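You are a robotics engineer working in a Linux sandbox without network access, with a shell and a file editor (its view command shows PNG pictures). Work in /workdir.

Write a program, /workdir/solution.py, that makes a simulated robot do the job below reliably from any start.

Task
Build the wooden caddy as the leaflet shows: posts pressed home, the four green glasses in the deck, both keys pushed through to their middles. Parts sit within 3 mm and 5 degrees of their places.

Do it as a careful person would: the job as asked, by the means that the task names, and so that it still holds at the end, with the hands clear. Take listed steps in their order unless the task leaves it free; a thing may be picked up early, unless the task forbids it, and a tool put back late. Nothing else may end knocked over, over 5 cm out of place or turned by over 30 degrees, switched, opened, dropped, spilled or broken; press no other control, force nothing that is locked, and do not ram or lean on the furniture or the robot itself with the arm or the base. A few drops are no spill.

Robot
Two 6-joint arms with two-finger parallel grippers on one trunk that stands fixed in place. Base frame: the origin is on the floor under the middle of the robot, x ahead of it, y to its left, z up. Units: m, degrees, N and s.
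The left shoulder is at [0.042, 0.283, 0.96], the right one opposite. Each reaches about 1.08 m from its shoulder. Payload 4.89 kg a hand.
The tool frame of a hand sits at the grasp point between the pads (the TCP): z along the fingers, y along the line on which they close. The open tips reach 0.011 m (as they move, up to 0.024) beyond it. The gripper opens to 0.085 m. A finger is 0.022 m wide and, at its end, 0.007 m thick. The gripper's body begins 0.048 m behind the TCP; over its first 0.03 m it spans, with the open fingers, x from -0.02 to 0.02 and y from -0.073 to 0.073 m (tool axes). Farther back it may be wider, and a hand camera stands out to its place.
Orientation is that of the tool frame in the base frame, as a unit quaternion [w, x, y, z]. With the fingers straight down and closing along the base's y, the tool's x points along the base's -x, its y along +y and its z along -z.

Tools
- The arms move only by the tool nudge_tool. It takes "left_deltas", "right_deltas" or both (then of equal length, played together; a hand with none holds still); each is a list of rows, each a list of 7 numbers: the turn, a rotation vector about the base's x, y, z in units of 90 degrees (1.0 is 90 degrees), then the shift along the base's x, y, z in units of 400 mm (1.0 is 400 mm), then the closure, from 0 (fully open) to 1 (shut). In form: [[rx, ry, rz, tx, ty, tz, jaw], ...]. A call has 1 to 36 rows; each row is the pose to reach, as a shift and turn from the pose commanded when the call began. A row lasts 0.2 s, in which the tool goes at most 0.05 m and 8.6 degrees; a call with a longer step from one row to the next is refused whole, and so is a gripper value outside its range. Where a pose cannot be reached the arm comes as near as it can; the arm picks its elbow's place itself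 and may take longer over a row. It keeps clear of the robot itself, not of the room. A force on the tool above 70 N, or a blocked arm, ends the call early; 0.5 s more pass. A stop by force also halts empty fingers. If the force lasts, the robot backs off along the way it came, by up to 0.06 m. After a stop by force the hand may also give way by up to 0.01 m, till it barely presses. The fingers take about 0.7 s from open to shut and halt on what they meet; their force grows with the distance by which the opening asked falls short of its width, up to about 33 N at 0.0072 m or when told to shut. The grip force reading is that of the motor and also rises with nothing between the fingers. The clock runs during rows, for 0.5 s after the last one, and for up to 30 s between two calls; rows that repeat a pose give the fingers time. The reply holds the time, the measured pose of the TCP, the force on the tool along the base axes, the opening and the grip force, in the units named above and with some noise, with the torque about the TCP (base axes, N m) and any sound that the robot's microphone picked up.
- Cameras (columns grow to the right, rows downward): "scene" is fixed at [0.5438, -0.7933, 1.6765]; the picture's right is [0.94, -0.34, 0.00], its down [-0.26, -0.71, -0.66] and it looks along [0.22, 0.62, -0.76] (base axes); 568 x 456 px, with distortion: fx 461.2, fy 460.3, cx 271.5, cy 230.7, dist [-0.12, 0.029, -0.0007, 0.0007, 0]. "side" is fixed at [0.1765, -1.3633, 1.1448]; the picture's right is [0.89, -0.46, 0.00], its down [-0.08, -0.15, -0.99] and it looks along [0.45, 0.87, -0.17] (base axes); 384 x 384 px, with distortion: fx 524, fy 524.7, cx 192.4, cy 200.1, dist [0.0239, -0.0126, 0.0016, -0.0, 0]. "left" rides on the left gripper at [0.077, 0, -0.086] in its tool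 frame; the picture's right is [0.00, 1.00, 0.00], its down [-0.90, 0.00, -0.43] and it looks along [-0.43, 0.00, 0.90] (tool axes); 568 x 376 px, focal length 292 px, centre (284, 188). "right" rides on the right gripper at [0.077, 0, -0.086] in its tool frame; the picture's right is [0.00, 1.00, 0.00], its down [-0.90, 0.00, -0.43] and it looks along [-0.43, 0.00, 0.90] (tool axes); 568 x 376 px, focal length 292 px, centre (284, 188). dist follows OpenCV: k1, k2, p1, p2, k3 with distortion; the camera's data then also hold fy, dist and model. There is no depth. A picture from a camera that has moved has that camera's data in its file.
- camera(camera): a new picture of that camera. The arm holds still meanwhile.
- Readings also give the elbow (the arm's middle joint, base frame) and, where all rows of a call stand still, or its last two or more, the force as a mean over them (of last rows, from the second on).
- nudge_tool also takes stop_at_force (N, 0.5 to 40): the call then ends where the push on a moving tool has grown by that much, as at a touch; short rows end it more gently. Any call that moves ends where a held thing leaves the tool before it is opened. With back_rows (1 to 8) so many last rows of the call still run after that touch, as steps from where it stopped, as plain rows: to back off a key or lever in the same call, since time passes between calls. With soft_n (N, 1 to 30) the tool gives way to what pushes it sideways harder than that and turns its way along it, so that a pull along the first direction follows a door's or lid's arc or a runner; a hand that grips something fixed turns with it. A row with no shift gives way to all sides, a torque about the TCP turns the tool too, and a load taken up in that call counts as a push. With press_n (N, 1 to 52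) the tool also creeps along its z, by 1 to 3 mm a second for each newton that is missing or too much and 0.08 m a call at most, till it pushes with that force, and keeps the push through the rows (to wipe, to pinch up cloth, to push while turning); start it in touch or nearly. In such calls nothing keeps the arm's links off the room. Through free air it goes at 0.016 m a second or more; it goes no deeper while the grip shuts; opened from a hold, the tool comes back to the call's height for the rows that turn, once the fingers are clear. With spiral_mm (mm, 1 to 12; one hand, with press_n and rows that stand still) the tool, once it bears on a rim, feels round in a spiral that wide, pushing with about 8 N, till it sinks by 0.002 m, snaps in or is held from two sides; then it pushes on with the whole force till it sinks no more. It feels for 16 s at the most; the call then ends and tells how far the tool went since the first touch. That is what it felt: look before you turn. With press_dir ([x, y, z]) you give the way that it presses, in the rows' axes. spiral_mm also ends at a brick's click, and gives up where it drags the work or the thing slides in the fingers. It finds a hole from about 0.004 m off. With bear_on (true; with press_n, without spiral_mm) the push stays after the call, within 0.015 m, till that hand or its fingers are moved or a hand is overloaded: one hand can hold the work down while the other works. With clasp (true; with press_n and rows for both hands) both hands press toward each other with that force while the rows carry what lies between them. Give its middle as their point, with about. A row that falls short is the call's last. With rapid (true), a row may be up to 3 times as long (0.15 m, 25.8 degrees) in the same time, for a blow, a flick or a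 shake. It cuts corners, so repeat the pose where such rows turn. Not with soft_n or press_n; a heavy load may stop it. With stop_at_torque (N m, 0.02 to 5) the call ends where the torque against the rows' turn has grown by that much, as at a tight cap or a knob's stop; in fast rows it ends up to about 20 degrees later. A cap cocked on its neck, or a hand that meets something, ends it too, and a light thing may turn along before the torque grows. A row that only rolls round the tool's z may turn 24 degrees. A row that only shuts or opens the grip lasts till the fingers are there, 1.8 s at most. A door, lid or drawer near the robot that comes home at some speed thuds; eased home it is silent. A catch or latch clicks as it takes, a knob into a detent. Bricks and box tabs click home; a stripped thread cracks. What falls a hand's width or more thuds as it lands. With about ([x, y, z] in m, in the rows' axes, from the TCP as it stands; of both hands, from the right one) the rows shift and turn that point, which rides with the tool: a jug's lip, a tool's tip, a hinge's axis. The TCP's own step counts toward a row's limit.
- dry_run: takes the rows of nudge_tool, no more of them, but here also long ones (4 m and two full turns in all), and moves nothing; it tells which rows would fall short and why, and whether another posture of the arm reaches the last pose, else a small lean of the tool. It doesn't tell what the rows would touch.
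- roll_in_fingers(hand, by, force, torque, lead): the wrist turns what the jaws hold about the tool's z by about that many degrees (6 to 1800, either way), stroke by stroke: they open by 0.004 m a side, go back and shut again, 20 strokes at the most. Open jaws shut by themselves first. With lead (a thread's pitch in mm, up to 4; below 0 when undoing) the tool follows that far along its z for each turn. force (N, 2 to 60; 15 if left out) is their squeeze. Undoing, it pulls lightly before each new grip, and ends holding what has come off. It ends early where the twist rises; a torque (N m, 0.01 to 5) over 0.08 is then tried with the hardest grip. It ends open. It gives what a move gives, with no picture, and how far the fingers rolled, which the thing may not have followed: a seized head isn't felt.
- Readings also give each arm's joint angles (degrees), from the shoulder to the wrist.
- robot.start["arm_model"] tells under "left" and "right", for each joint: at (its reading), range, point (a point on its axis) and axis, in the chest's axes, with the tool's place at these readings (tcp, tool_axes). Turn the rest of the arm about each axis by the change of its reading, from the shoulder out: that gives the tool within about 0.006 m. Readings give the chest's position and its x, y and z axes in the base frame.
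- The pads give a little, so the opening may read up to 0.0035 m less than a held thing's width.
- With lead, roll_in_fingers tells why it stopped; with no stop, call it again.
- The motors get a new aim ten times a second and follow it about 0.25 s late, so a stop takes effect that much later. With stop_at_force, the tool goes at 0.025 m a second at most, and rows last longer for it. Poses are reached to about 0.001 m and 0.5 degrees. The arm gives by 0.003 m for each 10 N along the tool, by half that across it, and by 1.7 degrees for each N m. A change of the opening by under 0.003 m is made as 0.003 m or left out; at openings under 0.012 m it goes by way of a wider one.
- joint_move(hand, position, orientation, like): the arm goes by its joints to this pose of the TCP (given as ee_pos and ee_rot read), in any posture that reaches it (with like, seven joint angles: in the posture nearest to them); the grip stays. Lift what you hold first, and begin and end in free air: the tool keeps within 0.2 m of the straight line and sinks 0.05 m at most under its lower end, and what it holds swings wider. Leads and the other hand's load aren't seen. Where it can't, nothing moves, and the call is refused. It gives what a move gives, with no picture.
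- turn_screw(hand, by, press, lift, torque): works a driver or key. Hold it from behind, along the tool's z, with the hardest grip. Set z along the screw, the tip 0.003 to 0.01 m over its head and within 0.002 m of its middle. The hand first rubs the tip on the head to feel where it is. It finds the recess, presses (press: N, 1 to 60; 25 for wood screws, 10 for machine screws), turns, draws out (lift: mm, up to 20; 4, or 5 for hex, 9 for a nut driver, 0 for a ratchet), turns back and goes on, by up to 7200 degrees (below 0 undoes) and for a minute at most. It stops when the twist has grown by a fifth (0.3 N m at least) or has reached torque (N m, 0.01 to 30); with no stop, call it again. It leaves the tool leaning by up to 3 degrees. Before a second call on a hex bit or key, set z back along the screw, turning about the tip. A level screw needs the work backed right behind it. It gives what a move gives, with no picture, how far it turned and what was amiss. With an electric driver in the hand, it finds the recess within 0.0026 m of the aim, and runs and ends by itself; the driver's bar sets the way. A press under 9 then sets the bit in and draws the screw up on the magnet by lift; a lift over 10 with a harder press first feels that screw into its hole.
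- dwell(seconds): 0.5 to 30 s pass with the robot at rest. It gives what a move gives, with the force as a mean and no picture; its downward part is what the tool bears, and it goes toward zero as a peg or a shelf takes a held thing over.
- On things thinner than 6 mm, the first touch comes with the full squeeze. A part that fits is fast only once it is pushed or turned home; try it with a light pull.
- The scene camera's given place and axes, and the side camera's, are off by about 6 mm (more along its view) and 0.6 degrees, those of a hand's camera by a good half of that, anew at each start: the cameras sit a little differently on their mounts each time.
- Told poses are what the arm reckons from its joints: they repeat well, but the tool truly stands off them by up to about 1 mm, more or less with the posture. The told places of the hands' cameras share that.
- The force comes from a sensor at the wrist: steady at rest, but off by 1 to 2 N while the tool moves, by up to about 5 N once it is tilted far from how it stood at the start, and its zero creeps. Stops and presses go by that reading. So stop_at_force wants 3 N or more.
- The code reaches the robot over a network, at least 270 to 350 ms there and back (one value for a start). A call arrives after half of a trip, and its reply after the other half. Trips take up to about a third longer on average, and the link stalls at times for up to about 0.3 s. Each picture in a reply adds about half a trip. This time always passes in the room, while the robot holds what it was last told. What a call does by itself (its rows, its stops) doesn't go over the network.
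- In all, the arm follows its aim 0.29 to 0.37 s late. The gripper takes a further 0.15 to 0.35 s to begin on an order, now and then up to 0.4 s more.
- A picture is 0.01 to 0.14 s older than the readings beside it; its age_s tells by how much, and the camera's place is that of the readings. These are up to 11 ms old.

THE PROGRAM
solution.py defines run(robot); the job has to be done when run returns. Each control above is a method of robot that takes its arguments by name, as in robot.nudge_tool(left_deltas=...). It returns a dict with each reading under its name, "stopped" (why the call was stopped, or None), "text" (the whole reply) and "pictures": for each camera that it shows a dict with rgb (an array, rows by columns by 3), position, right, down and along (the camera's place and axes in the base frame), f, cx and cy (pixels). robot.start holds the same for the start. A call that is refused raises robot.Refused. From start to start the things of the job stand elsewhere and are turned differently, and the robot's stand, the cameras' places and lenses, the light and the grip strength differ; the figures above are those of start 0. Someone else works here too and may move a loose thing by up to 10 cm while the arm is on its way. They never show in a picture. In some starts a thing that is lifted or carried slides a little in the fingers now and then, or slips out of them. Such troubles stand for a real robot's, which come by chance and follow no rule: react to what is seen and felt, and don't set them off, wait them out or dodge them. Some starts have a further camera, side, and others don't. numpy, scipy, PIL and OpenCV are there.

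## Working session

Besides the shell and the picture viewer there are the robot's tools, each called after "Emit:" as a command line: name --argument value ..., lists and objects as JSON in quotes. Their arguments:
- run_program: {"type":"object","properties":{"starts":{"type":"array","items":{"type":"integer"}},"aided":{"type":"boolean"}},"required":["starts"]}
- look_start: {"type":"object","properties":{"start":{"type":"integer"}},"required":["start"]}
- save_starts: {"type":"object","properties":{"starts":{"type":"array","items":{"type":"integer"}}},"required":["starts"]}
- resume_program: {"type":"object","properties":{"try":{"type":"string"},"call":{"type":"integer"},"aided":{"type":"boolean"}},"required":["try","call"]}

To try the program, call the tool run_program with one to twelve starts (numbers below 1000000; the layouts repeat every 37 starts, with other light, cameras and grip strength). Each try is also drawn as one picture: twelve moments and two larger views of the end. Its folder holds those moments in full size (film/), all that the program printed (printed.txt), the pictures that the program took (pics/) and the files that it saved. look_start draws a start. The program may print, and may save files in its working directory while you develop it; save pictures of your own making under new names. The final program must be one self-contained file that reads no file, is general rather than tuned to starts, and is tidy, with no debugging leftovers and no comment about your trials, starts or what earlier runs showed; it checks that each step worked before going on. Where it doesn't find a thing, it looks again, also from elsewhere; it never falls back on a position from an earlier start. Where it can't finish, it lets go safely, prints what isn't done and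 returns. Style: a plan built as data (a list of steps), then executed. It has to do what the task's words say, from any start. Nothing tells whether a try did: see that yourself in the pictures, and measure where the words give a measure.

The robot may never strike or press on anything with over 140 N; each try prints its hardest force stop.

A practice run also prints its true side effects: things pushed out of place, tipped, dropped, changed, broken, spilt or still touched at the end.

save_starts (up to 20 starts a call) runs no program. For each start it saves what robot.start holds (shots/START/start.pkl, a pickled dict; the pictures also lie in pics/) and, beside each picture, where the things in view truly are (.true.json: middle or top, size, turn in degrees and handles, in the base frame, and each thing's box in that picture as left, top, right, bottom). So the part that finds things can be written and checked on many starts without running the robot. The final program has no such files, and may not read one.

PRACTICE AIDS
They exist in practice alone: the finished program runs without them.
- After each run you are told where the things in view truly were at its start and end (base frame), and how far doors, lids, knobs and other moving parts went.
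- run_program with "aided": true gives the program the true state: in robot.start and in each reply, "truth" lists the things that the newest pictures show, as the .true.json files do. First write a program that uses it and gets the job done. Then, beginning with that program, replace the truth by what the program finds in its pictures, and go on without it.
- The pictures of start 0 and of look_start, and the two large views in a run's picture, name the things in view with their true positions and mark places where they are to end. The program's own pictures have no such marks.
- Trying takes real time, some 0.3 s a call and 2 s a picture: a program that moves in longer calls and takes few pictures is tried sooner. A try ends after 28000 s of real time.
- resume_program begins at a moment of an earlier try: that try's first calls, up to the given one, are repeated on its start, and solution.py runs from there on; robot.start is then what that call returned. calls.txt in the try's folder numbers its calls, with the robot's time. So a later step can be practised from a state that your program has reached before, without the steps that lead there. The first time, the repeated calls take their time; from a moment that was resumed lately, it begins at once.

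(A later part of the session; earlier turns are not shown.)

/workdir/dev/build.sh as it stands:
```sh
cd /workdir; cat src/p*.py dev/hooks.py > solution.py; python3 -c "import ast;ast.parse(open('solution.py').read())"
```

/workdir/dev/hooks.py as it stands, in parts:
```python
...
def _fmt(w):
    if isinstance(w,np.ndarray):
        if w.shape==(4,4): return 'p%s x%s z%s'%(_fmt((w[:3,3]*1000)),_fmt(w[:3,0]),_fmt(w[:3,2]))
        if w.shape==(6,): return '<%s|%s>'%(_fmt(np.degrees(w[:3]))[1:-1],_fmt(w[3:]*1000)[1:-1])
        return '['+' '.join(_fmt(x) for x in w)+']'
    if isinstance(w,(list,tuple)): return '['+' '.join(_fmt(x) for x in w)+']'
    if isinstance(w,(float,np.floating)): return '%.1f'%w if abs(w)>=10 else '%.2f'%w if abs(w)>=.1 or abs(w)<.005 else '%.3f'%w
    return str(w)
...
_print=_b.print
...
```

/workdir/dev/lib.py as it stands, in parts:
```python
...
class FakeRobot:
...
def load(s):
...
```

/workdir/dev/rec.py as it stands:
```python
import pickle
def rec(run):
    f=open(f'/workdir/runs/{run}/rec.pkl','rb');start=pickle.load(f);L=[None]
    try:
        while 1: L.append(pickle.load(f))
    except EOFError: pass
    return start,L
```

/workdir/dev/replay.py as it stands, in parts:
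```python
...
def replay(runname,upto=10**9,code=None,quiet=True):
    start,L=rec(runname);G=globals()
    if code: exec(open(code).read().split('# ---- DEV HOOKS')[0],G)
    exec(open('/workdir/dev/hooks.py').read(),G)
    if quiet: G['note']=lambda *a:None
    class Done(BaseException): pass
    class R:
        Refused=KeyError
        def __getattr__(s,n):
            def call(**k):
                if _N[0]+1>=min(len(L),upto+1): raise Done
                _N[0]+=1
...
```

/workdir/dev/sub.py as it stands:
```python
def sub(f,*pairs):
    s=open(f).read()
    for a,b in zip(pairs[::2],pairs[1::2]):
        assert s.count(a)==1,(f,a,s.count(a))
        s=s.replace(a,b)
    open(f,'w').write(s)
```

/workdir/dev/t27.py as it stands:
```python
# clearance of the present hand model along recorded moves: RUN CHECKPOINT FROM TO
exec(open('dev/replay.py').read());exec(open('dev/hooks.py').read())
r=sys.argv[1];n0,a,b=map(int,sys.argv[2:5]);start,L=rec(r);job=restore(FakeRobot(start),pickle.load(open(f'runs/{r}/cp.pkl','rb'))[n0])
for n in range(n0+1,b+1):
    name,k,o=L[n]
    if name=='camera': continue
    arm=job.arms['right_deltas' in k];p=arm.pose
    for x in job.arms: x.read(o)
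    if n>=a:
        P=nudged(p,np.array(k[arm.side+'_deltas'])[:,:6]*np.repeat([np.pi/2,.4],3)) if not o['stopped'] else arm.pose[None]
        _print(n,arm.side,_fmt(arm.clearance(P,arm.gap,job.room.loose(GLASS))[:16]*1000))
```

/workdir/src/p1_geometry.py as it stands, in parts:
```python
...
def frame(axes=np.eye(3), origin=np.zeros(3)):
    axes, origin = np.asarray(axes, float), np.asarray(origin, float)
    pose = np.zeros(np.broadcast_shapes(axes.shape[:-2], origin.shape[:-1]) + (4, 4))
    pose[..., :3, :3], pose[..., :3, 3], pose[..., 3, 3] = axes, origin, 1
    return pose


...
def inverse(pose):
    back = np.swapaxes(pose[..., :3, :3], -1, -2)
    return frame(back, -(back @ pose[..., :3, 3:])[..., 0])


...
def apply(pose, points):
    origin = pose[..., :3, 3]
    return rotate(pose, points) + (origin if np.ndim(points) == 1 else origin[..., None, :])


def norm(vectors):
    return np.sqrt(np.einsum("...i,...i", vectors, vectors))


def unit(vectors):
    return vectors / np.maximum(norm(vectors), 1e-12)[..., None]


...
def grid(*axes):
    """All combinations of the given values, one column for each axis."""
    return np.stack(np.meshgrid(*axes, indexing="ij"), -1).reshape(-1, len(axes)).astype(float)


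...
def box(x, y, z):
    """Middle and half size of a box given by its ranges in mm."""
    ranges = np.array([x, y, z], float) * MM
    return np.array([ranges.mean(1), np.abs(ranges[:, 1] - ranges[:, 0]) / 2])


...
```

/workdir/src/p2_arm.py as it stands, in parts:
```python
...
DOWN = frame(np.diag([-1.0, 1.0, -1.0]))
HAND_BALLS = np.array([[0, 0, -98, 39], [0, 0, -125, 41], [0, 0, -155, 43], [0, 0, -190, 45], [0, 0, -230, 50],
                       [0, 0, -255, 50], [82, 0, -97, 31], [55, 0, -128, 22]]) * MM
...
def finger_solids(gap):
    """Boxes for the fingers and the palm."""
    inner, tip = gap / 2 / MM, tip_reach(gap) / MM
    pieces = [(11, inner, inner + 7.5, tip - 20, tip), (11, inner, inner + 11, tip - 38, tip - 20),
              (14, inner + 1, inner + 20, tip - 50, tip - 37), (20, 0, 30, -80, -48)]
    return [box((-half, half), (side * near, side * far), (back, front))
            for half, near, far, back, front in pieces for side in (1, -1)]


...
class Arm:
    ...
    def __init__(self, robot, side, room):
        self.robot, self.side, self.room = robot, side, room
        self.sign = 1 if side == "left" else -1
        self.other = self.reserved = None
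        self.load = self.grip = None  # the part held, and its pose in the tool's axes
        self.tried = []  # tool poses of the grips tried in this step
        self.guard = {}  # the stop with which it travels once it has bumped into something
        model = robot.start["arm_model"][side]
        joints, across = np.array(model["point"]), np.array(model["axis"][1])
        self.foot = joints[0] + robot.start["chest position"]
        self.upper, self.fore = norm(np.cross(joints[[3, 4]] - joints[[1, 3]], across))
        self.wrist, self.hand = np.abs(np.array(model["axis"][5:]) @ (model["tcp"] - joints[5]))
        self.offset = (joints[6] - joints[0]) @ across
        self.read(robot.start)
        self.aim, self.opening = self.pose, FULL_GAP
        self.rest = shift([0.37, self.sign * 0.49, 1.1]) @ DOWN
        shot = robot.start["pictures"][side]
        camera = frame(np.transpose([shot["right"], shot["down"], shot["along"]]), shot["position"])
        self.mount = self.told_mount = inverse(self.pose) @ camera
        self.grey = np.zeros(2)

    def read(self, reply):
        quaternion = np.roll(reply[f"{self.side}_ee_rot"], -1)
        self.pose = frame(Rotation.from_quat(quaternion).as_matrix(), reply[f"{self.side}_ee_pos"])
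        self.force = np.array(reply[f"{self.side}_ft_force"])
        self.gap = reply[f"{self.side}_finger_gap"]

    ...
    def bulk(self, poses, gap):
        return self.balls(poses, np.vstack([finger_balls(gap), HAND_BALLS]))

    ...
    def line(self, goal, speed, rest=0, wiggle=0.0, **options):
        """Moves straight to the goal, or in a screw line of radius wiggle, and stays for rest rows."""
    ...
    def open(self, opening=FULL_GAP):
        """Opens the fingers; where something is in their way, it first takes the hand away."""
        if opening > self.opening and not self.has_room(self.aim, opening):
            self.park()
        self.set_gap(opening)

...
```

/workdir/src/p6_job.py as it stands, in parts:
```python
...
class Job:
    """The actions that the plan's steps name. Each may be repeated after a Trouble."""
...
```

View /workdir/v/m.png

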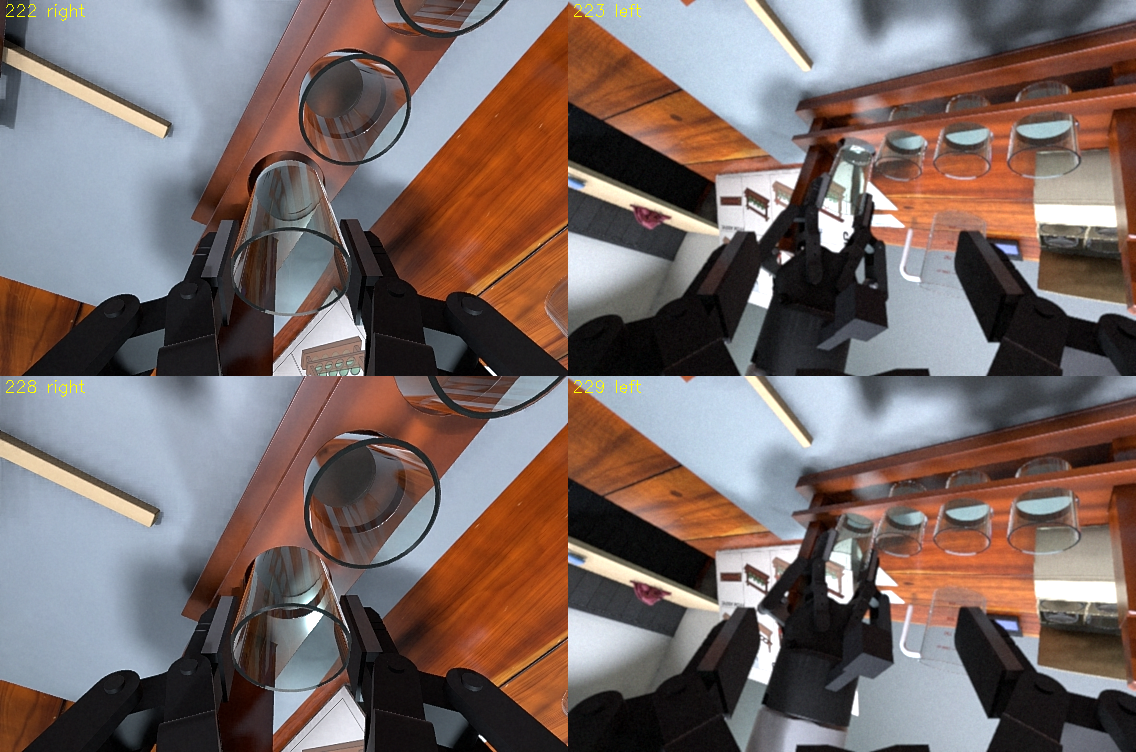

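```bash
cd /workdir && cat > /tmp/a.py <<'E'
exec(open('dev/replay.py').read());exec(open('dev/hooks.py').read())
P=lambda o,s:frame(Rotation.from_quat(np.roll(o[s+'_ee_rot'],-1)).as_matrix(),o[s+'_ee_pos'])
start,L=rec('019_start105')
for n in 224,225,231,232,233,239,240,241,247,248,249:
    o=L[n][2];_print(n,o['right_ft_force'],o['right_wrist_torque'],_fmt(P(o,'right')),_fmt(apply(inverse(P(o,'right')),np.array([[.791,-.097,.948],[.809,-.097,.948]]))*1000))
C=[]
for d in sorted(glob.glob('runs/01[489]_*')):
    start,L=rec(d[5:])
    for n,e in enumerate(L):
        if e and e[0]!='camera': o=e[2]
        if e and e[0]=='camera':
            s=e[1]['camera'];t='left' if s=='right' else 'right';sh=e[2]['pictures'][s]
            cam=frame(np.transpose([sh['right'],sh['down'],sh['along']]),sh['position']);T=inverse(cam)@P(o,t)
            q=apply(T,np.array([[-.06,0,-.075],[-.06,0,-.15],[0,0,-.1]]));px=q[:,:2]/q[:,2:]*292
            ins=(q[:,2]>0)&(np.abs(px)<[284,188]).all(1)
            if ins.all(): C.append((unit(q[2])@T[:3,0],unit(q[2])@T[:3,1],norm(q[2]),T,sh['rgb'],d[5:]+' %d'%n))
_print(len(C));ims=[]
for a in (60,100,180,-100,-60,0):
    c=max(C,key=lambda c:c[0]*np.cos(np.radians(a))+c[1]*np.sin(np.radians(a))-c[2]);T,rgb,name=c[3:]
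    s=2;im=cv2.resize((255*(rgb[...,::-1]/255)**.5).astype(np.uint8),None,fx=s,fy=s,interpolation=cv2.INTER_CUBIC)
    pr=lambda p:(lambda q:tuple(((q[:2]/q[2]*292+[284,188])*s).astype(int)))(apply(T,p))
    for b in HAND_BALLS: cv2.circle(im,pr(b[:3]),int(b[3]/max(apply(T,b[:3])[2],.02)*292*s),(0,200,255),1,cv2.LINE_AA)
    cv2.circle(im,pr(np.array([-.042,-.02,-.085])),4,(0,0,255),-1)
    k=np.clip(np.array(pr(np.array([0,0,-.1])))-[230,230],0,[1136-460,752-460]);im=im[k[1]:k[1]+460,k[0]:k[0]+460].copy()
    cv2.putText(im,name+' '+_fmt(c[:3]),(4,450),0,.5,(0,255,255),1);ims.append(im)
cv2.imwrite('v/m.png',np.vstack([np.hstack(ims[i:i+3]) for i in (0,3)]))
E
python3 /tmp/a.py
```

```text
224 [-0.1, 0.1, 0.3] [0.0, -0.03, 0.01] p[799.5 -55.1 887.4] x[-0.50 0.86 -0.070] z[0.040 -0.058 -1.00] [[-36.3 -27.9 -58.4] [-45.2 -12.3 -57.6]]
225 [-1.2, -0.7, 1.1] [-0.02, -0.21, 0.02] p[800.0 -55.8 861.8] x[-0.50 0.86 -0.075] z[0.043 -0.062 -1.00] [[-37.6 -27.8 -83.8] [-46.5 -12.2 -83.0]]
231 [-0.2, -0.5, 0.9] [0.0, -0.05, 0.0] p[799.5 -56.2 861.7] x[-0.50 0.86 -0.079] z[0.053 -0.060 -1.00] [[-37.8 -26.5 -84.0] [-46.8 -10.9 -83.1]]
232 [-2.5, 3.3, 7.1] [-0.63, -0.34, -0.1] p[796.6 -55.6 860.8] x[-0.49 0.87 -0.091] z[0.054 -0.073 -1.00] [[-41.1 -24.3 -84.1] [-49.9 -8.58 -83.1]]
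233 [-0.8, 1.0, 2.1] [-0.19, -0.15, -0.01] p[796.7 -56.3 861.1] x[-0.48 0.87 -0.089] z[0.052 -0.073 -1.00] [[-40.6 -23.6 -83.9] [-49.2 -7.76 -83.0]]
239 [-0.1, -1.1, 2.0] [0.01, -0.05, 0.01] p[799.8 -55.3 864.6] x[-0.50 0.87 -0.010] z[0.008 -0.007 -1.00] [[-32.6 -28.1 -83.2] [-41.5 -12.5 -83.0]]
240 [-0.9, 2.4, 6.7] [-0.55, -0.21, 0.06] p[799.5 -56.7 864.1] x[-0.44 0.90 -0.024] z[0.013 -0.020 -1.00] [[-34.6 -24.9 -83.2] [-42.4 -8.74 -82.9]]
241 [-1.7, 1.9, 2.9] [-0.33, -0.2, -0.07] p[799.3 -56.8 864.1] x[-0.45 0.89 -0.023] z[0.015 -0.018 -1.00] [[-34.2 -25.0 -83.3] [-42.2 -8.86 -83.0]]
247 [-0.6, 0.1, 2.2] [-0.17, -0.12, -0.02] p[799.9 -56.1 866.5] x[-0.49 0.87 0.040] z[-0.022 0.034 -1.00] [[-28.0 -28.1 -82.6] [-36.8 -12.4 -83.0]]
248 [-0.7, -0.7, 1.5] [0.02, -0.11, 0.01] p[800.8 -53.6 850.9] x[-0.51 0.86 0.065] z[-0.061 0.039 -1.00] [[-25.8 -33.9 -97.9] [-35.1 -18.5 -99.0]]
249 [-1.2, -0.8, 4.6] [0.06, -0.05, 0.02] p[800.8 -53.6 850.9] x[-0.51 0.86 0.065] z[-0.061 0.039 -1.00] [[-25.8 -33.9 -97.9] [-35.1 -18.5 -99.0]]
247
```

View /workdir/v/m.png

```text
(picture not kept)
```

```bash
cd /workdir && pkill -f dev/t6.py; python3 - <<'E'
exec(open('dev/sub.py').read())
sub('src/p2_arm.py','''            for half, near, far, back, front in pieces for side in (1, -1)]
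''','''            for half, near, far, back, front in pieces for side in (1, -1)] + [BACK_BOX]
''','''Boxes for the fingers and the palm.''','''Boxes for the fingers, the palm and the back of the hand.''','''HAND_BALLS = ''','''BACK_BOX = box((-55, -29), (-18, 18), (-128, -82))  # the housing on the side away from the camera
HAND_BALLS = ''')
s=open('/tmp/a.py').read().replace("    cv2.circle(im,pr(np.array([-.042,-.02,-.085])),4,(0,0,255),-1)","""    m,h=BACK_BOX
    for a,b in itertools.combinations(grid((-1,1),(-1,1),(-1,1)),2):
        if (a!=b).sum()==1: cv2.line(im,pr(m+h*a),pr(m+h*b),(0,255,0),1,cv2.LINE_AA)""").replace('(60,100,180,-100,-60,0)','(60,100,-60,0)').replace("cv2.imwrite(","""st=pickle.load(open('shots/0/start.pkl','rb'));job=Job(FakeRobot(st))
for cn,sc,tg in ('scene',2,0),('side',1.6,1):
    sh=st['pictures'][cn];cam=inverse(frame(np.transpose([sh['right'],sh['down'],sh['along']]),sh['position']));im=cv2.resize((255*(sh['rgb'][...,::-1]/255)**.6).astype(np.uint8),None,fx=sc,fy=sc,interpolation=cv2.INTER_CUBIC)
    def pr(p):
        q=apply(cam,p);u=q[:2]/q[2];u=u*(1+sh['dist'][0]*u@u);return ((u*sh['f']+[sh['cx'],sh['cy']])*sc).astype(int)
    a=job.arms[1]
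    for m,r in zip(*a.bulk(a.pose,a.gap)): cv2.circle(im,tuple(pr(m)),int(r/apply(cam,m)[2]*sh['f']*sc),(0,200,255),1,cv2.LINE_AA)
    k=np.clip(pr(apply(a.pose,np.array([.08,0,-.2])))-230,0,np.array(im.shape[1::-1])-460);ims.append(im[k[1]:k[1]+460,k[0]:k[0]+460])
cv2.imwrite(""")
open('/tmp/a.py','w').write(s)
E
python3 /tmp/a.py | tail -1
```

```text
247
```

View /workdir/v/m.png

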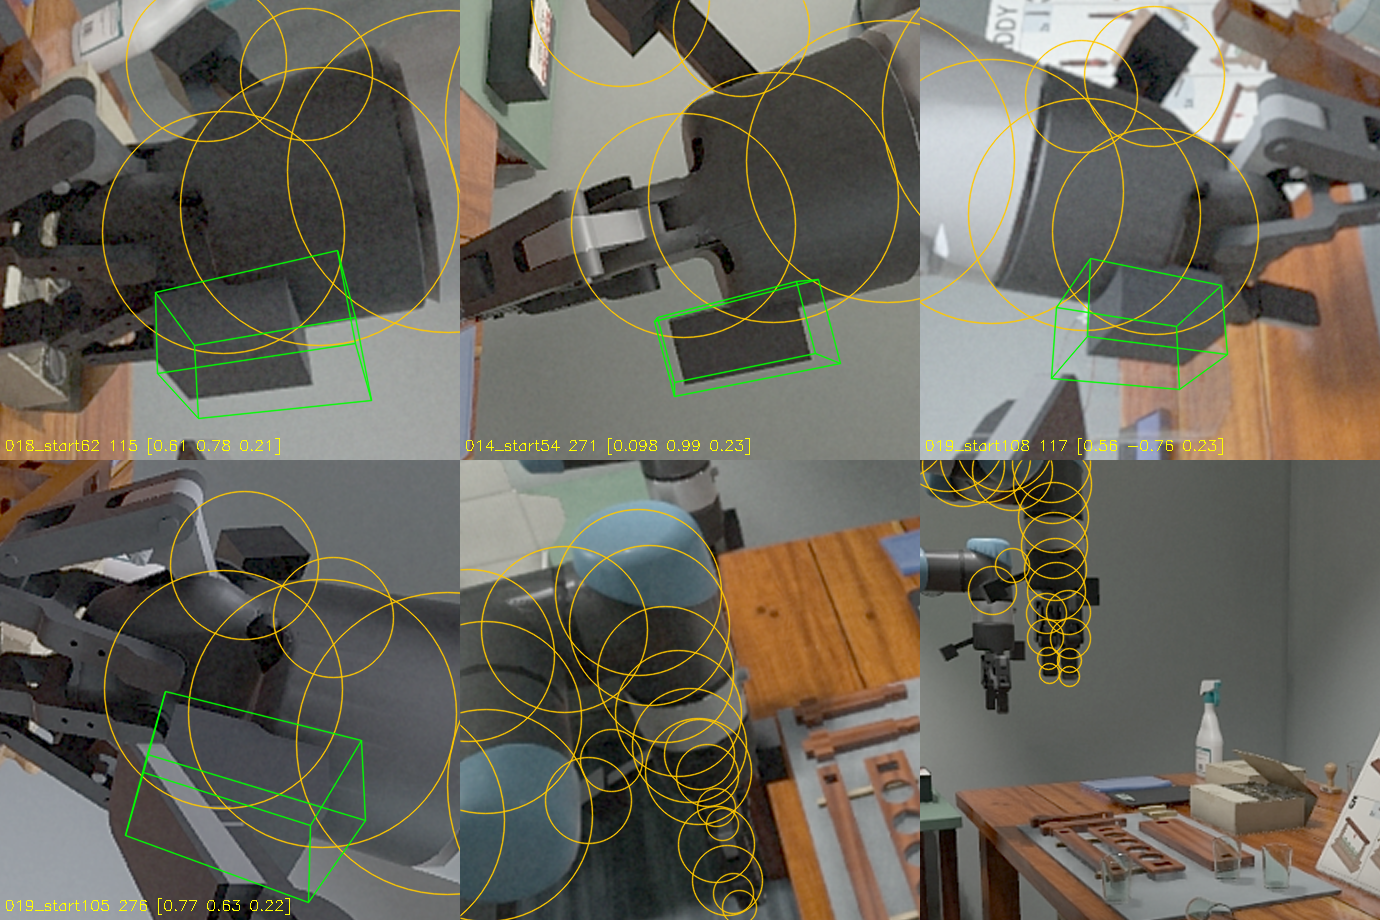

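```bash
cd /workdir && sed -i 's/box((-55, -29), (-18, 18), (-128, -82))/box((-52, -29), (-16, 16), (-122, -82))/' src/p2_arm.py && python3 dev/t27.py 019_start105 193 224 226; (python3 dev/t6.py $(seq 0 2 36) > /tmp/a.txt 2>&1 &) ; python3 dev/t6.py $(seq 1 2 35) > /tmp/b.txt 2>&1; sleep 20; sort -n /tmp/a.txt /tmp/b.txt
```

```text
224 right [9.40 9.33]
225 right [-0.10]
226 right [1.97 4.90 7.85 8.94]
0 [0.80 -0.020] l24/39 l24/39 r24/0 r24/14 r24/5 r24/5 r24/71 r24/9 l24/29 l24/29 2047 21s
1 [0.65 0.030] l24/45 l24/39 l24/0 r24/10 r24/0 r24/0 r24/10 l24/0 l24/29 l24/29 2003 36s
2 [0.70 0.030] l24/45 l24/39 l24/0 r24/10 r24/4 r24/0 r24/14 l24/0 l24/29 l24/29 1982 39s
3 [0.85 -0.020] l24/34 l24/29 r24/9 r24/14 r24/9 r24/71 r24/61 r24/15 l24/29 l24/34 2187 20s
4 [0.70 0.080] l24/45 l24/45 l24/0 r24/14 r24/0 r24/0 r24/71 l24/0 l24/29 l24/29 1897 33s
5 [0.75 -0.020] l24/45 l24/45 r24/0 r24/10 r24/0 r24/0 r24/71 r24/0 l24/29 l24/29 1979 27s
6 [0.65 0.030] l24/45 l24/39 l24/0 r24/10 r24/0 r24/4 r24/71 l24/0 l24/29 l24/29 2037 32s
7 [0.80 -0.020] l24/39 l24/39 r24/0 r24/14 r24/5 r24/4 r24/14 r24/9 l24/29 l24/29 1981 29s
8 [0.75 0.030] l24/45 l24/45 l24/0 r24/14 r24/5 r-1/31 r24/0 r24/61 l24/0 l24/29 l24/29 2069 74s
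9 [0.80 0.080] l24/39 l24/39 l24/0 l24/14 r24/10 r24/10 r24/61 l24/4 l24/29 l24/29 2007 22s
10 [0.80 0.030] l24/39 l24/39 l24/0 r24/14 r24/4 r24/4 r24/14 l24/9 l24/29 l24/29 1972 25s
11 [0.70 0.030] l24/45 l24/39 l24/0 r24/10 r24/4 r24/0 r24/71 l24/0 l24/29 l24/29 1998 30s
12 [0.75 0.030] l24/45 l24/45 l24/0 r24/14 r24/5 r24/0 r24/14 l24/0 l24/29 l24/29 1899 28s
13 [0.70 0.030] l24/45 l24/39 l24/0 r24/14 r24/0 r24/71 r24/71 l24/0 l24/29 l24/29 2091 33s
14 [0.70 0.030] l24/45 l24/39 l24/0 r24/14 r24/0 r24/0 r24/10 l24/0 l24/29 l24/29 1966 35s
15 [0.70 0.080] l24/45 l24/45 l24/0 r24/14 r24/0 r24/71 r-1/36 r24/9 l24/0 l24/29 l24/29 2104 40s
16 [0.80 0.080] l24/39 l24/39 l24/0 r24/19 r24/10 r24/10 r24/71 l24/4 l24/29 l24/29 2019 29s
17 [0.65 0.080] l24/45 l24/45 l24/0 r24/14 r24/0 r24/71 r24/71 l24/0 l24/29 l24/29 1976 25s
18 [0.70 -0.020] l24/45 l24/45 r24/0 r24/14 r24/0 r24/71 r24/71 r24/0 l24/29 l24/29 2132 26s
19 [0.70 0.030] l24/45 l24/39 l24/0 r24/14 r24/0 r24/4 r24/71 l24/0 l24/29 l24/29 2010 31s
20 [0.70 0.030] l24/45 l24/39 l24/0 r24/14 r24/0 r24/0 r24/71 l24/0 l24/29 l24/29 2024 30s
21 [0.70 0.030] l24/45 l24/39 l24/0 r24/10 r24/0 r24/71 r24/71 l24/0 l24/29 l24/29 2096 24s
22 [0.80 -0.020] l24/39 l24/39 r24/0 r24/14 r24/5 r7/71 r24/71 r24/9 l24/29 l24/29 2120 22s
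23 [0.80 0.030] l24/39 l24/39 l24/0 r24/14 r24/10 r24/71 r24/71 l24/9 l24/29 l24/29 2123 21s
24 [0.70 -0.020] l24/45 l24/45 r24/0 r24/14 r24/0 r24/4 r24/14 r24/0 l24/29 l24/29 2037 39s
25 [0.75 0.080] l24/45 l24/45 l24/0 r24/14 r24/5 r2/71 r24/66 l24/0 l24/29 l24/29 2047 26s
26 [0.80 -0.020] l24/39 l24/39 r24/0 r24/14 r24/4 r24/4 r24/71 r24/9 l24/29 l24/29 2056 25s
27 [0.80 0.080] l24/39 l24/39 l24/0 l24/14 r24/10 r24/10 r24/61 l24/4 l24/29 l24/29 2037 24s
28 [0.70 0.030] l24/45 l24/39 l24/0 r24/71 r24/0 r24/0 r24/71 l24/0 l24/29 l24/29 2015 27s
29 [0.85 0.030] l24/34 l24/34 l24/9 r24/19 r24/14 r24/71 r24/61 l24/15 l24/29 l24/34 2097 18s
30 [0.70 -0.020] l24/45 l24/45 r24/0 r24/14 r24/0 r24/4 r24/10 r24/0 l24/29 l24/29 1963 35s
31 [0.80 0.030] l24/39 l24/39 l24/0 r24/14 r24/10 r24/5 r-1/21 r24/14 l24/9 l24/29 l24/29 2091 31s
33 [0.65 -0.020] l24/45 l24/39 r24/0 r24/14 r24/0 r24/0 r24/14 r24/0 l24/29 l24/29 1936 41s
35 [0.65 -0.020] l24/45 l24/39 r24/0 r24/71 r24/0 r24/4 r24/14 r24/0 l24/29 l24/29 1975 30s
```

```bash
cd /workdir; sleep 60; tail -3 /tmp/a.txt; (python3 dev/t23.py 019_start99 014_start52 > /tmp/c.txt 2>&1 &); python3 dev/t23.py 013_start68 019_start103 2>&1 | cut -c1-260; sleep 5; cut -c1-260 /tmp/c.txt; sh dev/build.sh
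```

```text
32 [0.85 -0.020] l24/34 l24/29 r24/9 r24/14 r24/10 r24/4 r24/14 r24/15 l24/29 l24/34 2035 24s
34 [0.75 -0.020] l24/45 l24/45 r24/0 r24/14 r24/4 r24/71 r14/26 r24/0 l24/29 l24/29 2041 24s
36 [0.70 0.030] l24/45 l24/39 l24/0 r24/14 r24/0 r24/0 r24/10 l24/0 l24/29 l24/29 1973 36s
013_start68 early 5 0.9 off 1.2 ['glass'] b[0.85] b?[0.48 0.34 0.31] d[0.86] p[0.77 0.76] p?[0.31] h[0.80] h?[0.33] k[0.60 0.60] g[0.65 0.62 0.59] g?[0.37 0.29] 59s
019_start103 early 5 1.1 off 1.5 ['glass'] b[0.84] b?[0.42] d[0.84] p[0.72 0.71] p?[0.28] h[0.76] k[0.58 0.54] k?[0.36] g[0.58 0.55 0.50] g?[0.43 0.32 0.32] 50s
019_start99 early 5 0.8 off 1.7 ['glass', 'glass'] b[0.81] b?[0.43 0.35] d[0.84] p[0.76 0.73] p?[0.38 0.33 0.32] h[0.77] k[0.62 0.59] g[0.62 0.60] g?[0.49 0.45 0.42 0.32 0.31] 50s
014_start52 early 5 0.4 off 0.8 ['glass'] b[0.86] b?[0.44 0.33 0.29] d[0.84] p[0.75 0.71] p?[0.32] h[0.77] h?[0.40 0.32] k[0.64 0.59] k?[0.33] g[0.66 0.59 0.55] g?[0.40 0.33 0.30 0.29] 51s
```

Emit:
run_program --starts '[177,142,145,119,114,139]'

```text
start 177: the program ran to its end; ended at 1539 s after 424 calls; force stops 0; side effects: none; picture: runs/020_start177/film.png
truly, at the start (base frame, m): pale key middle [0.89, 0.315, 0.784], turned -90.0 degrees; pale key middle [0.89, 0.255, 0.784], turned -90.0 degrees; caddy deck middle [0.735, 0.03, 0.783], turned -90.0 degrees; caddy handle middle [0.655, 0.03, 0.785], turned -90.0 degrees; green shot glass middle [0.662, -0.287, 0.801], turned -51.0 degrees; green shot glass middle [0.91, -0.359, 0.781], turned -2.0 degrees; green shot glass middle [0.742, -0.213, 0.801], turned -98.0 degrees; green shot glass middle [0.752, -0.359, 0.781], turned 17.0 degrees; caddy post middle [0.718, 0.325, 0.778], turned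 -2.0 degrees; caddy post middle [0.718, 0.247, 0.778], turned -2.0 degrees; long grey work board middle [0.78, 0.03, 0.769], turned -90.0 degrees; caddy base middle [0.85, 0.03, 0.779], turned -90.0 degrees
truly, at the end (base frame, m): pale key middle [0.846, 0.179, 0.928], turned -93.0 degrees; pale key middle [0.835, -0.093, 0.928], turned -93.0 degrees; caddy deck middle [0.839, 0.043, 0.819], turned -92.0 degrees; caddy handle middle [0.839, 0.043, 0.917], turned -92.0 degrees; green shot glass middle [0.842, 0.13, 0.821], turned -25.0 degrees; green shot glass middle [0.835, -0.043, 0.821], turned -17.0 degrees; green shot glass middle [0.84, 0.073, 0.821], turned -72.0 degrees; green shot glass middle [0.837, 0.014, 0.821], turned -132.0 degrees; caddy post middle [0.833, -0.093, 0.862], turned -92.0 degrees; caddy post middle [0.845, 0.179, 0.862], turned -92.0 degrees
truly, parts that move: table carton front wall turns from 0 (shut) to 90 (open) degrees: -0 at the start, -0 to -0 on the way, -0 at the end; table carton top flap turns from 0 (shut) to 100 (open) degrees: -0 at the start, -0 to -0 on the way, -0 at the end; kitchen scale tare button slides from 0 (shut) to 2 (open) mm: -0 at the start, -0 to -0 on the way, -0 at the end; table carton slotted tuck turns from 0 (shut) to 80 (open) degrees: 0 at the start, 0 to 0 on the way, 0 at the end
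lower the deck over the posts: the deck does not go in
lower the deck over the posts: the left arm stopped short
put glass 4 in the deck: the right arm has no free way
lay the handle on the posts: the handle slipped out of the fingers
The caddy is built.

start 142: the program ran to its end; ended at 1008 s after 341 calls; force stops 0; side effects: none; picture: runs/020_start142/film.png
truly, at the start (base frame, m): pale key middle [0.84, 0.315, 0.784], turned -90.0 degrees; pale key middle [0.84, 0.255, 0.784], turned -90.0 degrees; caddy deck middle [0.685, 0.03, 0.783], turned -90.0 degrees; caddy handle middle [0.605, 0.03, 0.785], turned -90.0 degrees; green shot glass middle [0.701, -0.183, 0.801], turned -143.0 degrees; green shot glass middle [0.903, -0.352, 0.781], turned 48.0 degrees; green shot glass middle [0.778, -0.201, 0.801], turned -76.0 degrees; green shot glass middle [0.874, -0.217, 0.801], turned 93.0 degrees; caddy post middle [0.668, 0.325, 0.778], turned 0.0 degrees; caddy post middle [0.668, 0.247, 0.778], turned 0.0 degrees; long grey work board middle [0.73, 0.03, 0.769], turned -90.0 degrees; kitchen scale tare button middle [0.844, 0.445, 0.779], slid to -0.0 (shut 0.0, open 0.002)
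truly, at the end (base frame, m): pale key middle [0.801, -0.106, 0.928], turned -91.0 degrees; pale key middle [0.8, 0.166, 0.928], turned -91.0 degrees; caddy deck middle [0.8, 0.03, 0.819], turned -90.0 degrees; caddy handle middle [0.8, 0.03, 0.917], turned -90.0 degrees; green shot glass middle [0.798, 0.117, 0.821], turned -114.0 degrees; green shot glass middle [0.801, -0.056, 0.821], turned -82.0 degrees; green shot glass middle [0.799, 0.059, 0.821], turned -61.0 degrees; green shot glass middle [0.799, 0.001, 0.821], turned 107.0 degrees; caddy post middle [0.8, -0.106, 0.862], turned -90.0 degrees; caddy post middle [0.8, 0.166, 0.862], turned -90.0 degrees
truly, parts that move: kitchen scale tare button slides from 0 (shut) to 2 (open) mm: -0 at the start, -0 to -0 on the way, -0 at the end; table carton front wall turns from 0 (shut) to 90 (open) degrees: -0 at the start, -0 to -0 on the way, -0 at the end; table carton top flap turns from 0 (shut) to 100 (open) degrees: -0 at the start, -0 to -0 on the way, -0 at the end; table carton slotted tuck turns from 0 (shut) to 80 (open) degrees: 0 at the start, 0 to 0 on the way, 0 at the end; table carton lid turns from 0 (shut) to 100 (open) degrees: 11.9 at the start, 11.9 to 11.9 on the way, 11.9 at the end
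put glass 4 in the deck: no hand can get a grip on the glass
The caddy is built.

start 145: the program ran to its end; ended at 898 s after 321 calls; force stops 0; side effects: none; picture: runs/020_start145/film.png
truly, at the start (base frame, m): pale key middle [0.79, 0.265, 0.784], turned -90.0 degrees; pale key middle [0.79, 0.205, 0.784], turned -90.0 degrees; caddy deck middle [0.635, -0.02, 0.783], turned -90.0 degrees; caddy handle middle [0.555, -0.02, 0.785], turned -90.0 degrees; green shot glass middle [0.659, -0.257, 0.801], turned 178.0 degrees; green shot glass middle [0.677, -0.42, 0.781], turned -163.0 degrees; green shot glass middle [0.832, -0.401, 0.781], turned 124.0 degrees; green shot glass middle [0.756, -0.247, 0.801], turned -49.0 degrees; caddy post middle [0.618, 0.275, 0.778], turned -4.0 degrees; caddy post middle [0.618, 0.197, 0.778], turned -4.0 degrees; table carton top flap middle [0.905, 0.16, 0.828], turned to -0.0 degrees (shut 0.0, open 100.0); kitchen scale tare button middle [0.794, 0.395, 0.779], slid to -0.0 (shut 0.0, open 0.002); table carton front wall middle [0.879, 0.16, 0.795], turned to -0.0 degrees (shut 0.0, open 90.0); table carton slotted tuck middle [0.932, 0.16, 0.818], turned to 0.0 degrees (shut 0.0, open 80.0); caddy base middle [0.75, -0.02, 0.779], turned -90.0 degrees; long grey work board middle [0.68, -0.02, 0.769], turned -90.0 degrees
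truly, at the end (base frame, m): pale key middle [0.752, 0.116, 0.928], turned -90.0 degrees; pale key middle [0.752, -0.156, 0.928], turned -90.0 degrees; caddy deck middle [0.75, -0.019, 0.819], turned -90.0 degrees; caddy handle middle [0.751, -0.019, 0.917], turned -90.0 degrees; green shot glass middle [0.749, 0.067, 0.821], turned -150.0 degrees; green shot glass middle [0.749, -0.047, 0.821], turned -74.0 degrees; green shot glass middle [0.751, -0.106, 0.821], turned 125.0 degrees; green shot glass middle [0.749, 0.01, 0.821], turned -25.0 degrees; caddy post middle [0.75, -0.156, 0.862], turned -90.0 degrees; caddy post middle [0.75, 0.116, 0.862], turned -90.0 degrees
truly, parts that move: table carton top flap turns from 0 (shut) to 100 (open) degrees: -0 at the start, -0 to -0 on the way, -0 at the end; kitchen scale tare button slides from 0 (shut) to 2 (open) mm: -0 at the start, -0 to -0 on the way, -0 at the end; table carton front wall turns from 0 (shut) to 90 (open) degrees: -0 at the start, -0 to -0 on the way, -0 at the end; table carton slotted tuck turns from 0 (shut) to 80 (open) degrees: 0 at the start, 0 to 0 on the way, 0 at the end
stand the left post in the base: the post slipped out of the fingers
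The caddy is built.

start 119: the program ran to its end; ended at 931 s after 314 calls; force stops 0; side effects: none; picture: runs/020_start119/film.png
truly, at the start (base frame, m): pale key middle [0.79, 0.315, 0.784], turned -90.0 degrees; pale key middle [0.79, 0.255, 0.784], turned -90.0 degrees; caddy deck middle [0.635, 0.03, 0.783], turned -90.0 degrees; caddy handle middle [0.555, 0.03, 0.785], turned -90.0 degrees; green shot glass middle [0.626, -0.348, 0.781], turned -175.0 degrees; green shot glass middle [0.735, -0.204, 0.801], turned -141.0 degrees; green shot glass middle [0.677, -0.357, 0.781], turned 4.0 degrees; green shot glass middle [0.784, -0.29, 0.801], turned 72.0 degrees; caddy post middle [0.618, 0.325, 0.778], turned -2.0 degrees; caddy post middle [0.618, 0.247, 0.778], turned -2.0 degrees; long grey work board middle [0.68, 0.03, 0.769], turned -90.0 degrees; caddy base middle [0.75, 0.03, 0.779], turned -90.0 degrees; kitchen scale tare button middle [0.794, 0.445, 0.779], slid to -0.0 (shut 0.0, open 0.002); table carton front wall middle [0.879, 0.21, 0.795], turned to -0.0 degrees (shut 0.0, open 90.0)
truly, at the end (base frame, m): pale key middle [0.752, -0.106, 0.928], turned -91.0 degrees; pale key middle [0.752, 0.166, 0.928], turned -90.0 degrees; caddy deck middle [0.75, 0.03, 0.819], turned -90.0 degrees; caddy handle middle [0.751, 0.03, 0.917], turned -90.0 degrees; green shot glass middle [0.751, 0.002, 0.821], turned 109.0 degrees; green shot glass middle [0.751, 0.117, 0.821], turned -111.0 degrees; green shot glass middle [0.75, -0.055, 0.821], turned 68.0 degrees; green shot glass middle [0.751, 0.06, 0.821], turned 98.0 degrees; caddy post middle [0.75, -0.106, 0.862], turned -90.0 degrees; caddy post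 middle [0.75, 0.166, 0.862], turned -90.0 degrees
truly, parts that move: kitchen scale tare button slides from 0 (shut) to 2 (open) mm: -0 at the start, -0 to -0 on the way, -0 at the end; table carton front wall turns from 0 (shut) to 90 (open) degrees: -0 at the start, -0 to -0 on the way, -0 at the end; table carton top flap turns from 0 (shut) to 100 (open) degrees: -0 at the start, -0 to -0 on the way, -0 at the end; table carton slotted tuck turns from 0 (shut) to 80 (open) degrees: 0 at the start, 0 to 0 on the way, 0 at the end
The caddy is built.

start 114: the program ran to its end; ended at 912 s after 329 calls; force stops 0; side effects: none; picture: runs/020_start114/film.png
truly, at the start (base frame, m): pale key middle [0.89, 0.265, 0.784], turned -90.0 degrees; pale key middle [0.89, 0.205, 0.784], turned -90.0 degrees; caddy deck middle [0.735, -0.02, 0.783], turned -90.0 degrees; caddy handle middle [0.655, -0.02, 0.785], turned -90.0 degrees; green shot glass middle [0.696, -0.29, 0.801], turned 178.0 degrees; green shot glass middle [0.807, -0.283, 0.801], turned -101.0 degrees; green shot glass middle [0.741, -0.418, 0.781], turned 174.0 degrees; green shot glass middle [0.892, -0.413, 0.781], turned 19.0 degrees; caddy post middle [0.718, 0.275, 0.778], turned -2.0 degrees; caddy post middle [0.718, 0.197, 0.778], turned -2.0 degrees; long grey work board middle [0.78, -0.02, 0.769], turned -90.0 degrees; caddy base middle [0.85, -0.02, 0.779], turned -90.0 degrees
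truly, at the end (base frame, m): pale key middle [0.851, 0.116, 0.928], turned -91.0 degrees; pale key middle [0.851, -0.156, 0.928], turned -91.0 degrees; caddy deck middle [0.85, -0.02, 0.819], turned -90.0 degrees; caddy handle middle [0.85, -0.02, 0.917], turned -90.0 degrees; green shot glass middle [0.851, 0.067, 0.821], turned -151.0 degrees; green shot glass middle [0.851, 0.008, 0.821], turned -70.0 degrees; green shot glass middle [0.851, -0.05, 0.821], turned -29.0 degrees; green shot glass middle [0.849, -0.106, 0.821], turned -58.0 degrees; caddy post middle [0.85, -0.156, 0.862], turned -90.0 degrees; caddy post middle [0.85, 0.116, 0.862], turned -90.0 degrees; fragile label middle [0.457, 0.797, 0.815], turned 0.0 degrees
truly, parts that move: kitchen scale tare button slides from 0 (shut) to 2 (open) mm: -0 at the start, -0 to -0 on the way, -0 at the end; table carton front wall turns from 0 (shut) to 90 (open) degrees: -0 at the start, -0 to -0 on the way, -0 at the end; table carton top flap turns from 0 (shut) to 100 (open) degrees: -0 at the start, -0 to -0 on the way, -0 at the end; table carton slotted tuck turns from 0 (shut) to 80 (open) degrees: 0 at the start, 0 to 0 on the way, 0 at the end
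put glass 4 in the deck: the glass slipped out of the fingers
The caddy is built.

start 139: the program ran to its end; ended at 905 s after 318 calls; force stops 0; side effects: none; picture: runs/020_start139/film.png
truly, at the start (base frame, m): pale key middle [0.74, 0.315, 0.784], turned -90.0 degrees; pale key middle [0.74, 0.255, 0.784], turned -90.0 degrees; caddy deck middle [0.585, 0.03, 0.783], turned -90.0 degrees; caddy handle middle [0.505, 0.03, 0.785], turned -90.0 degrees; green shot glass middle [0.532, -0.224, 0.801], turned -177.0 degrees; green shot glass middle [0.432, -0.359, 0.781], turned 171.0 degrees; green shot glass middle [0.783, -0.257, 0.801], turned 87.0 degrees; green shot glass middle [0.668, -0.363, 0.781], turned -8.0 degrees; caddy post middle [0.568, 0.325, 0.778], turned -2.0 degrees; caddy post middle [0.568, 0.247, 0.778], turned -2.0 degrees; kitchen scale tare button middle [0.744, 0.445, 0.779], slid to -0.0 (shut 0.0, open 0.002); table carton top flap middle [0.855, 0.21, 0.828], turned to -0.0 degrees (shut 0.0, open 100.0); table carton front wall middle [0.829, 0.21, 0.795], turned to -0.0 degrees (shut 0.0, open 90.0); long grey work board middle [0.63, 0.03, 0.769], turned -90.0 degrees; table carton slotted tuck middle [0.882, 0.21, 0.818], turned to 0.0 degrees (shut 0.0, open 80.0); kitchen scale middle [0.83, 0.5, 0.769], turned -90.0 degrees
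truly, at the end (base frame, m): pale key middle [0.701, -0.106, 0.928], turned -90.0 degrees; pale key middle [0.7, 0.166, 0.928], turned -91.0 degrees; caddy deck middle [0.7, 0.03, 0.819], turned -90.0 degrees; caddy handle middle [0.7, 0.029, 0.917], turned -90.0 degrees; green shot glass middle [0.701, 0.117, 0.821], turned -147.0 degrees; green shot glass middle [0.7, -0.001, 0.821], turned -63.0 degrees; green shot glass middle [0.7, 0.058, 0.821], turned 117.0 degrees; green shot glass middle [0.701, -0.057, 0.821], turned -49.0 degrees; caddy post middle [0.7, 0.166, 0.862], turned 90.0 degrees; caddy post middle [0.7, -0.106, 0.862], turned -90.0 degrees
truly, parts that move: kitchen scale tare button slides from 0 (shut) to 2 (open) mm: -0 at the start, -0 to -0 on the way, -0 at the end; table carton top flap turns from 0 (shut) to 100 (open) degrees: -0 at the start, -0 to -0 on the way, -0 at the end; table carton front wall turns from 0 (shut) to 90 (open) degrees: -0 at the start, -0 to -0 on the way, -0 at the end; table carton slotted tuck turns from 0 (shut) to 80 (open) degrees: 0 at the start, 0 to 0 on the way, 0 at the end
stand the left post in the base: the post is not where it was
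The caddy is built.
```

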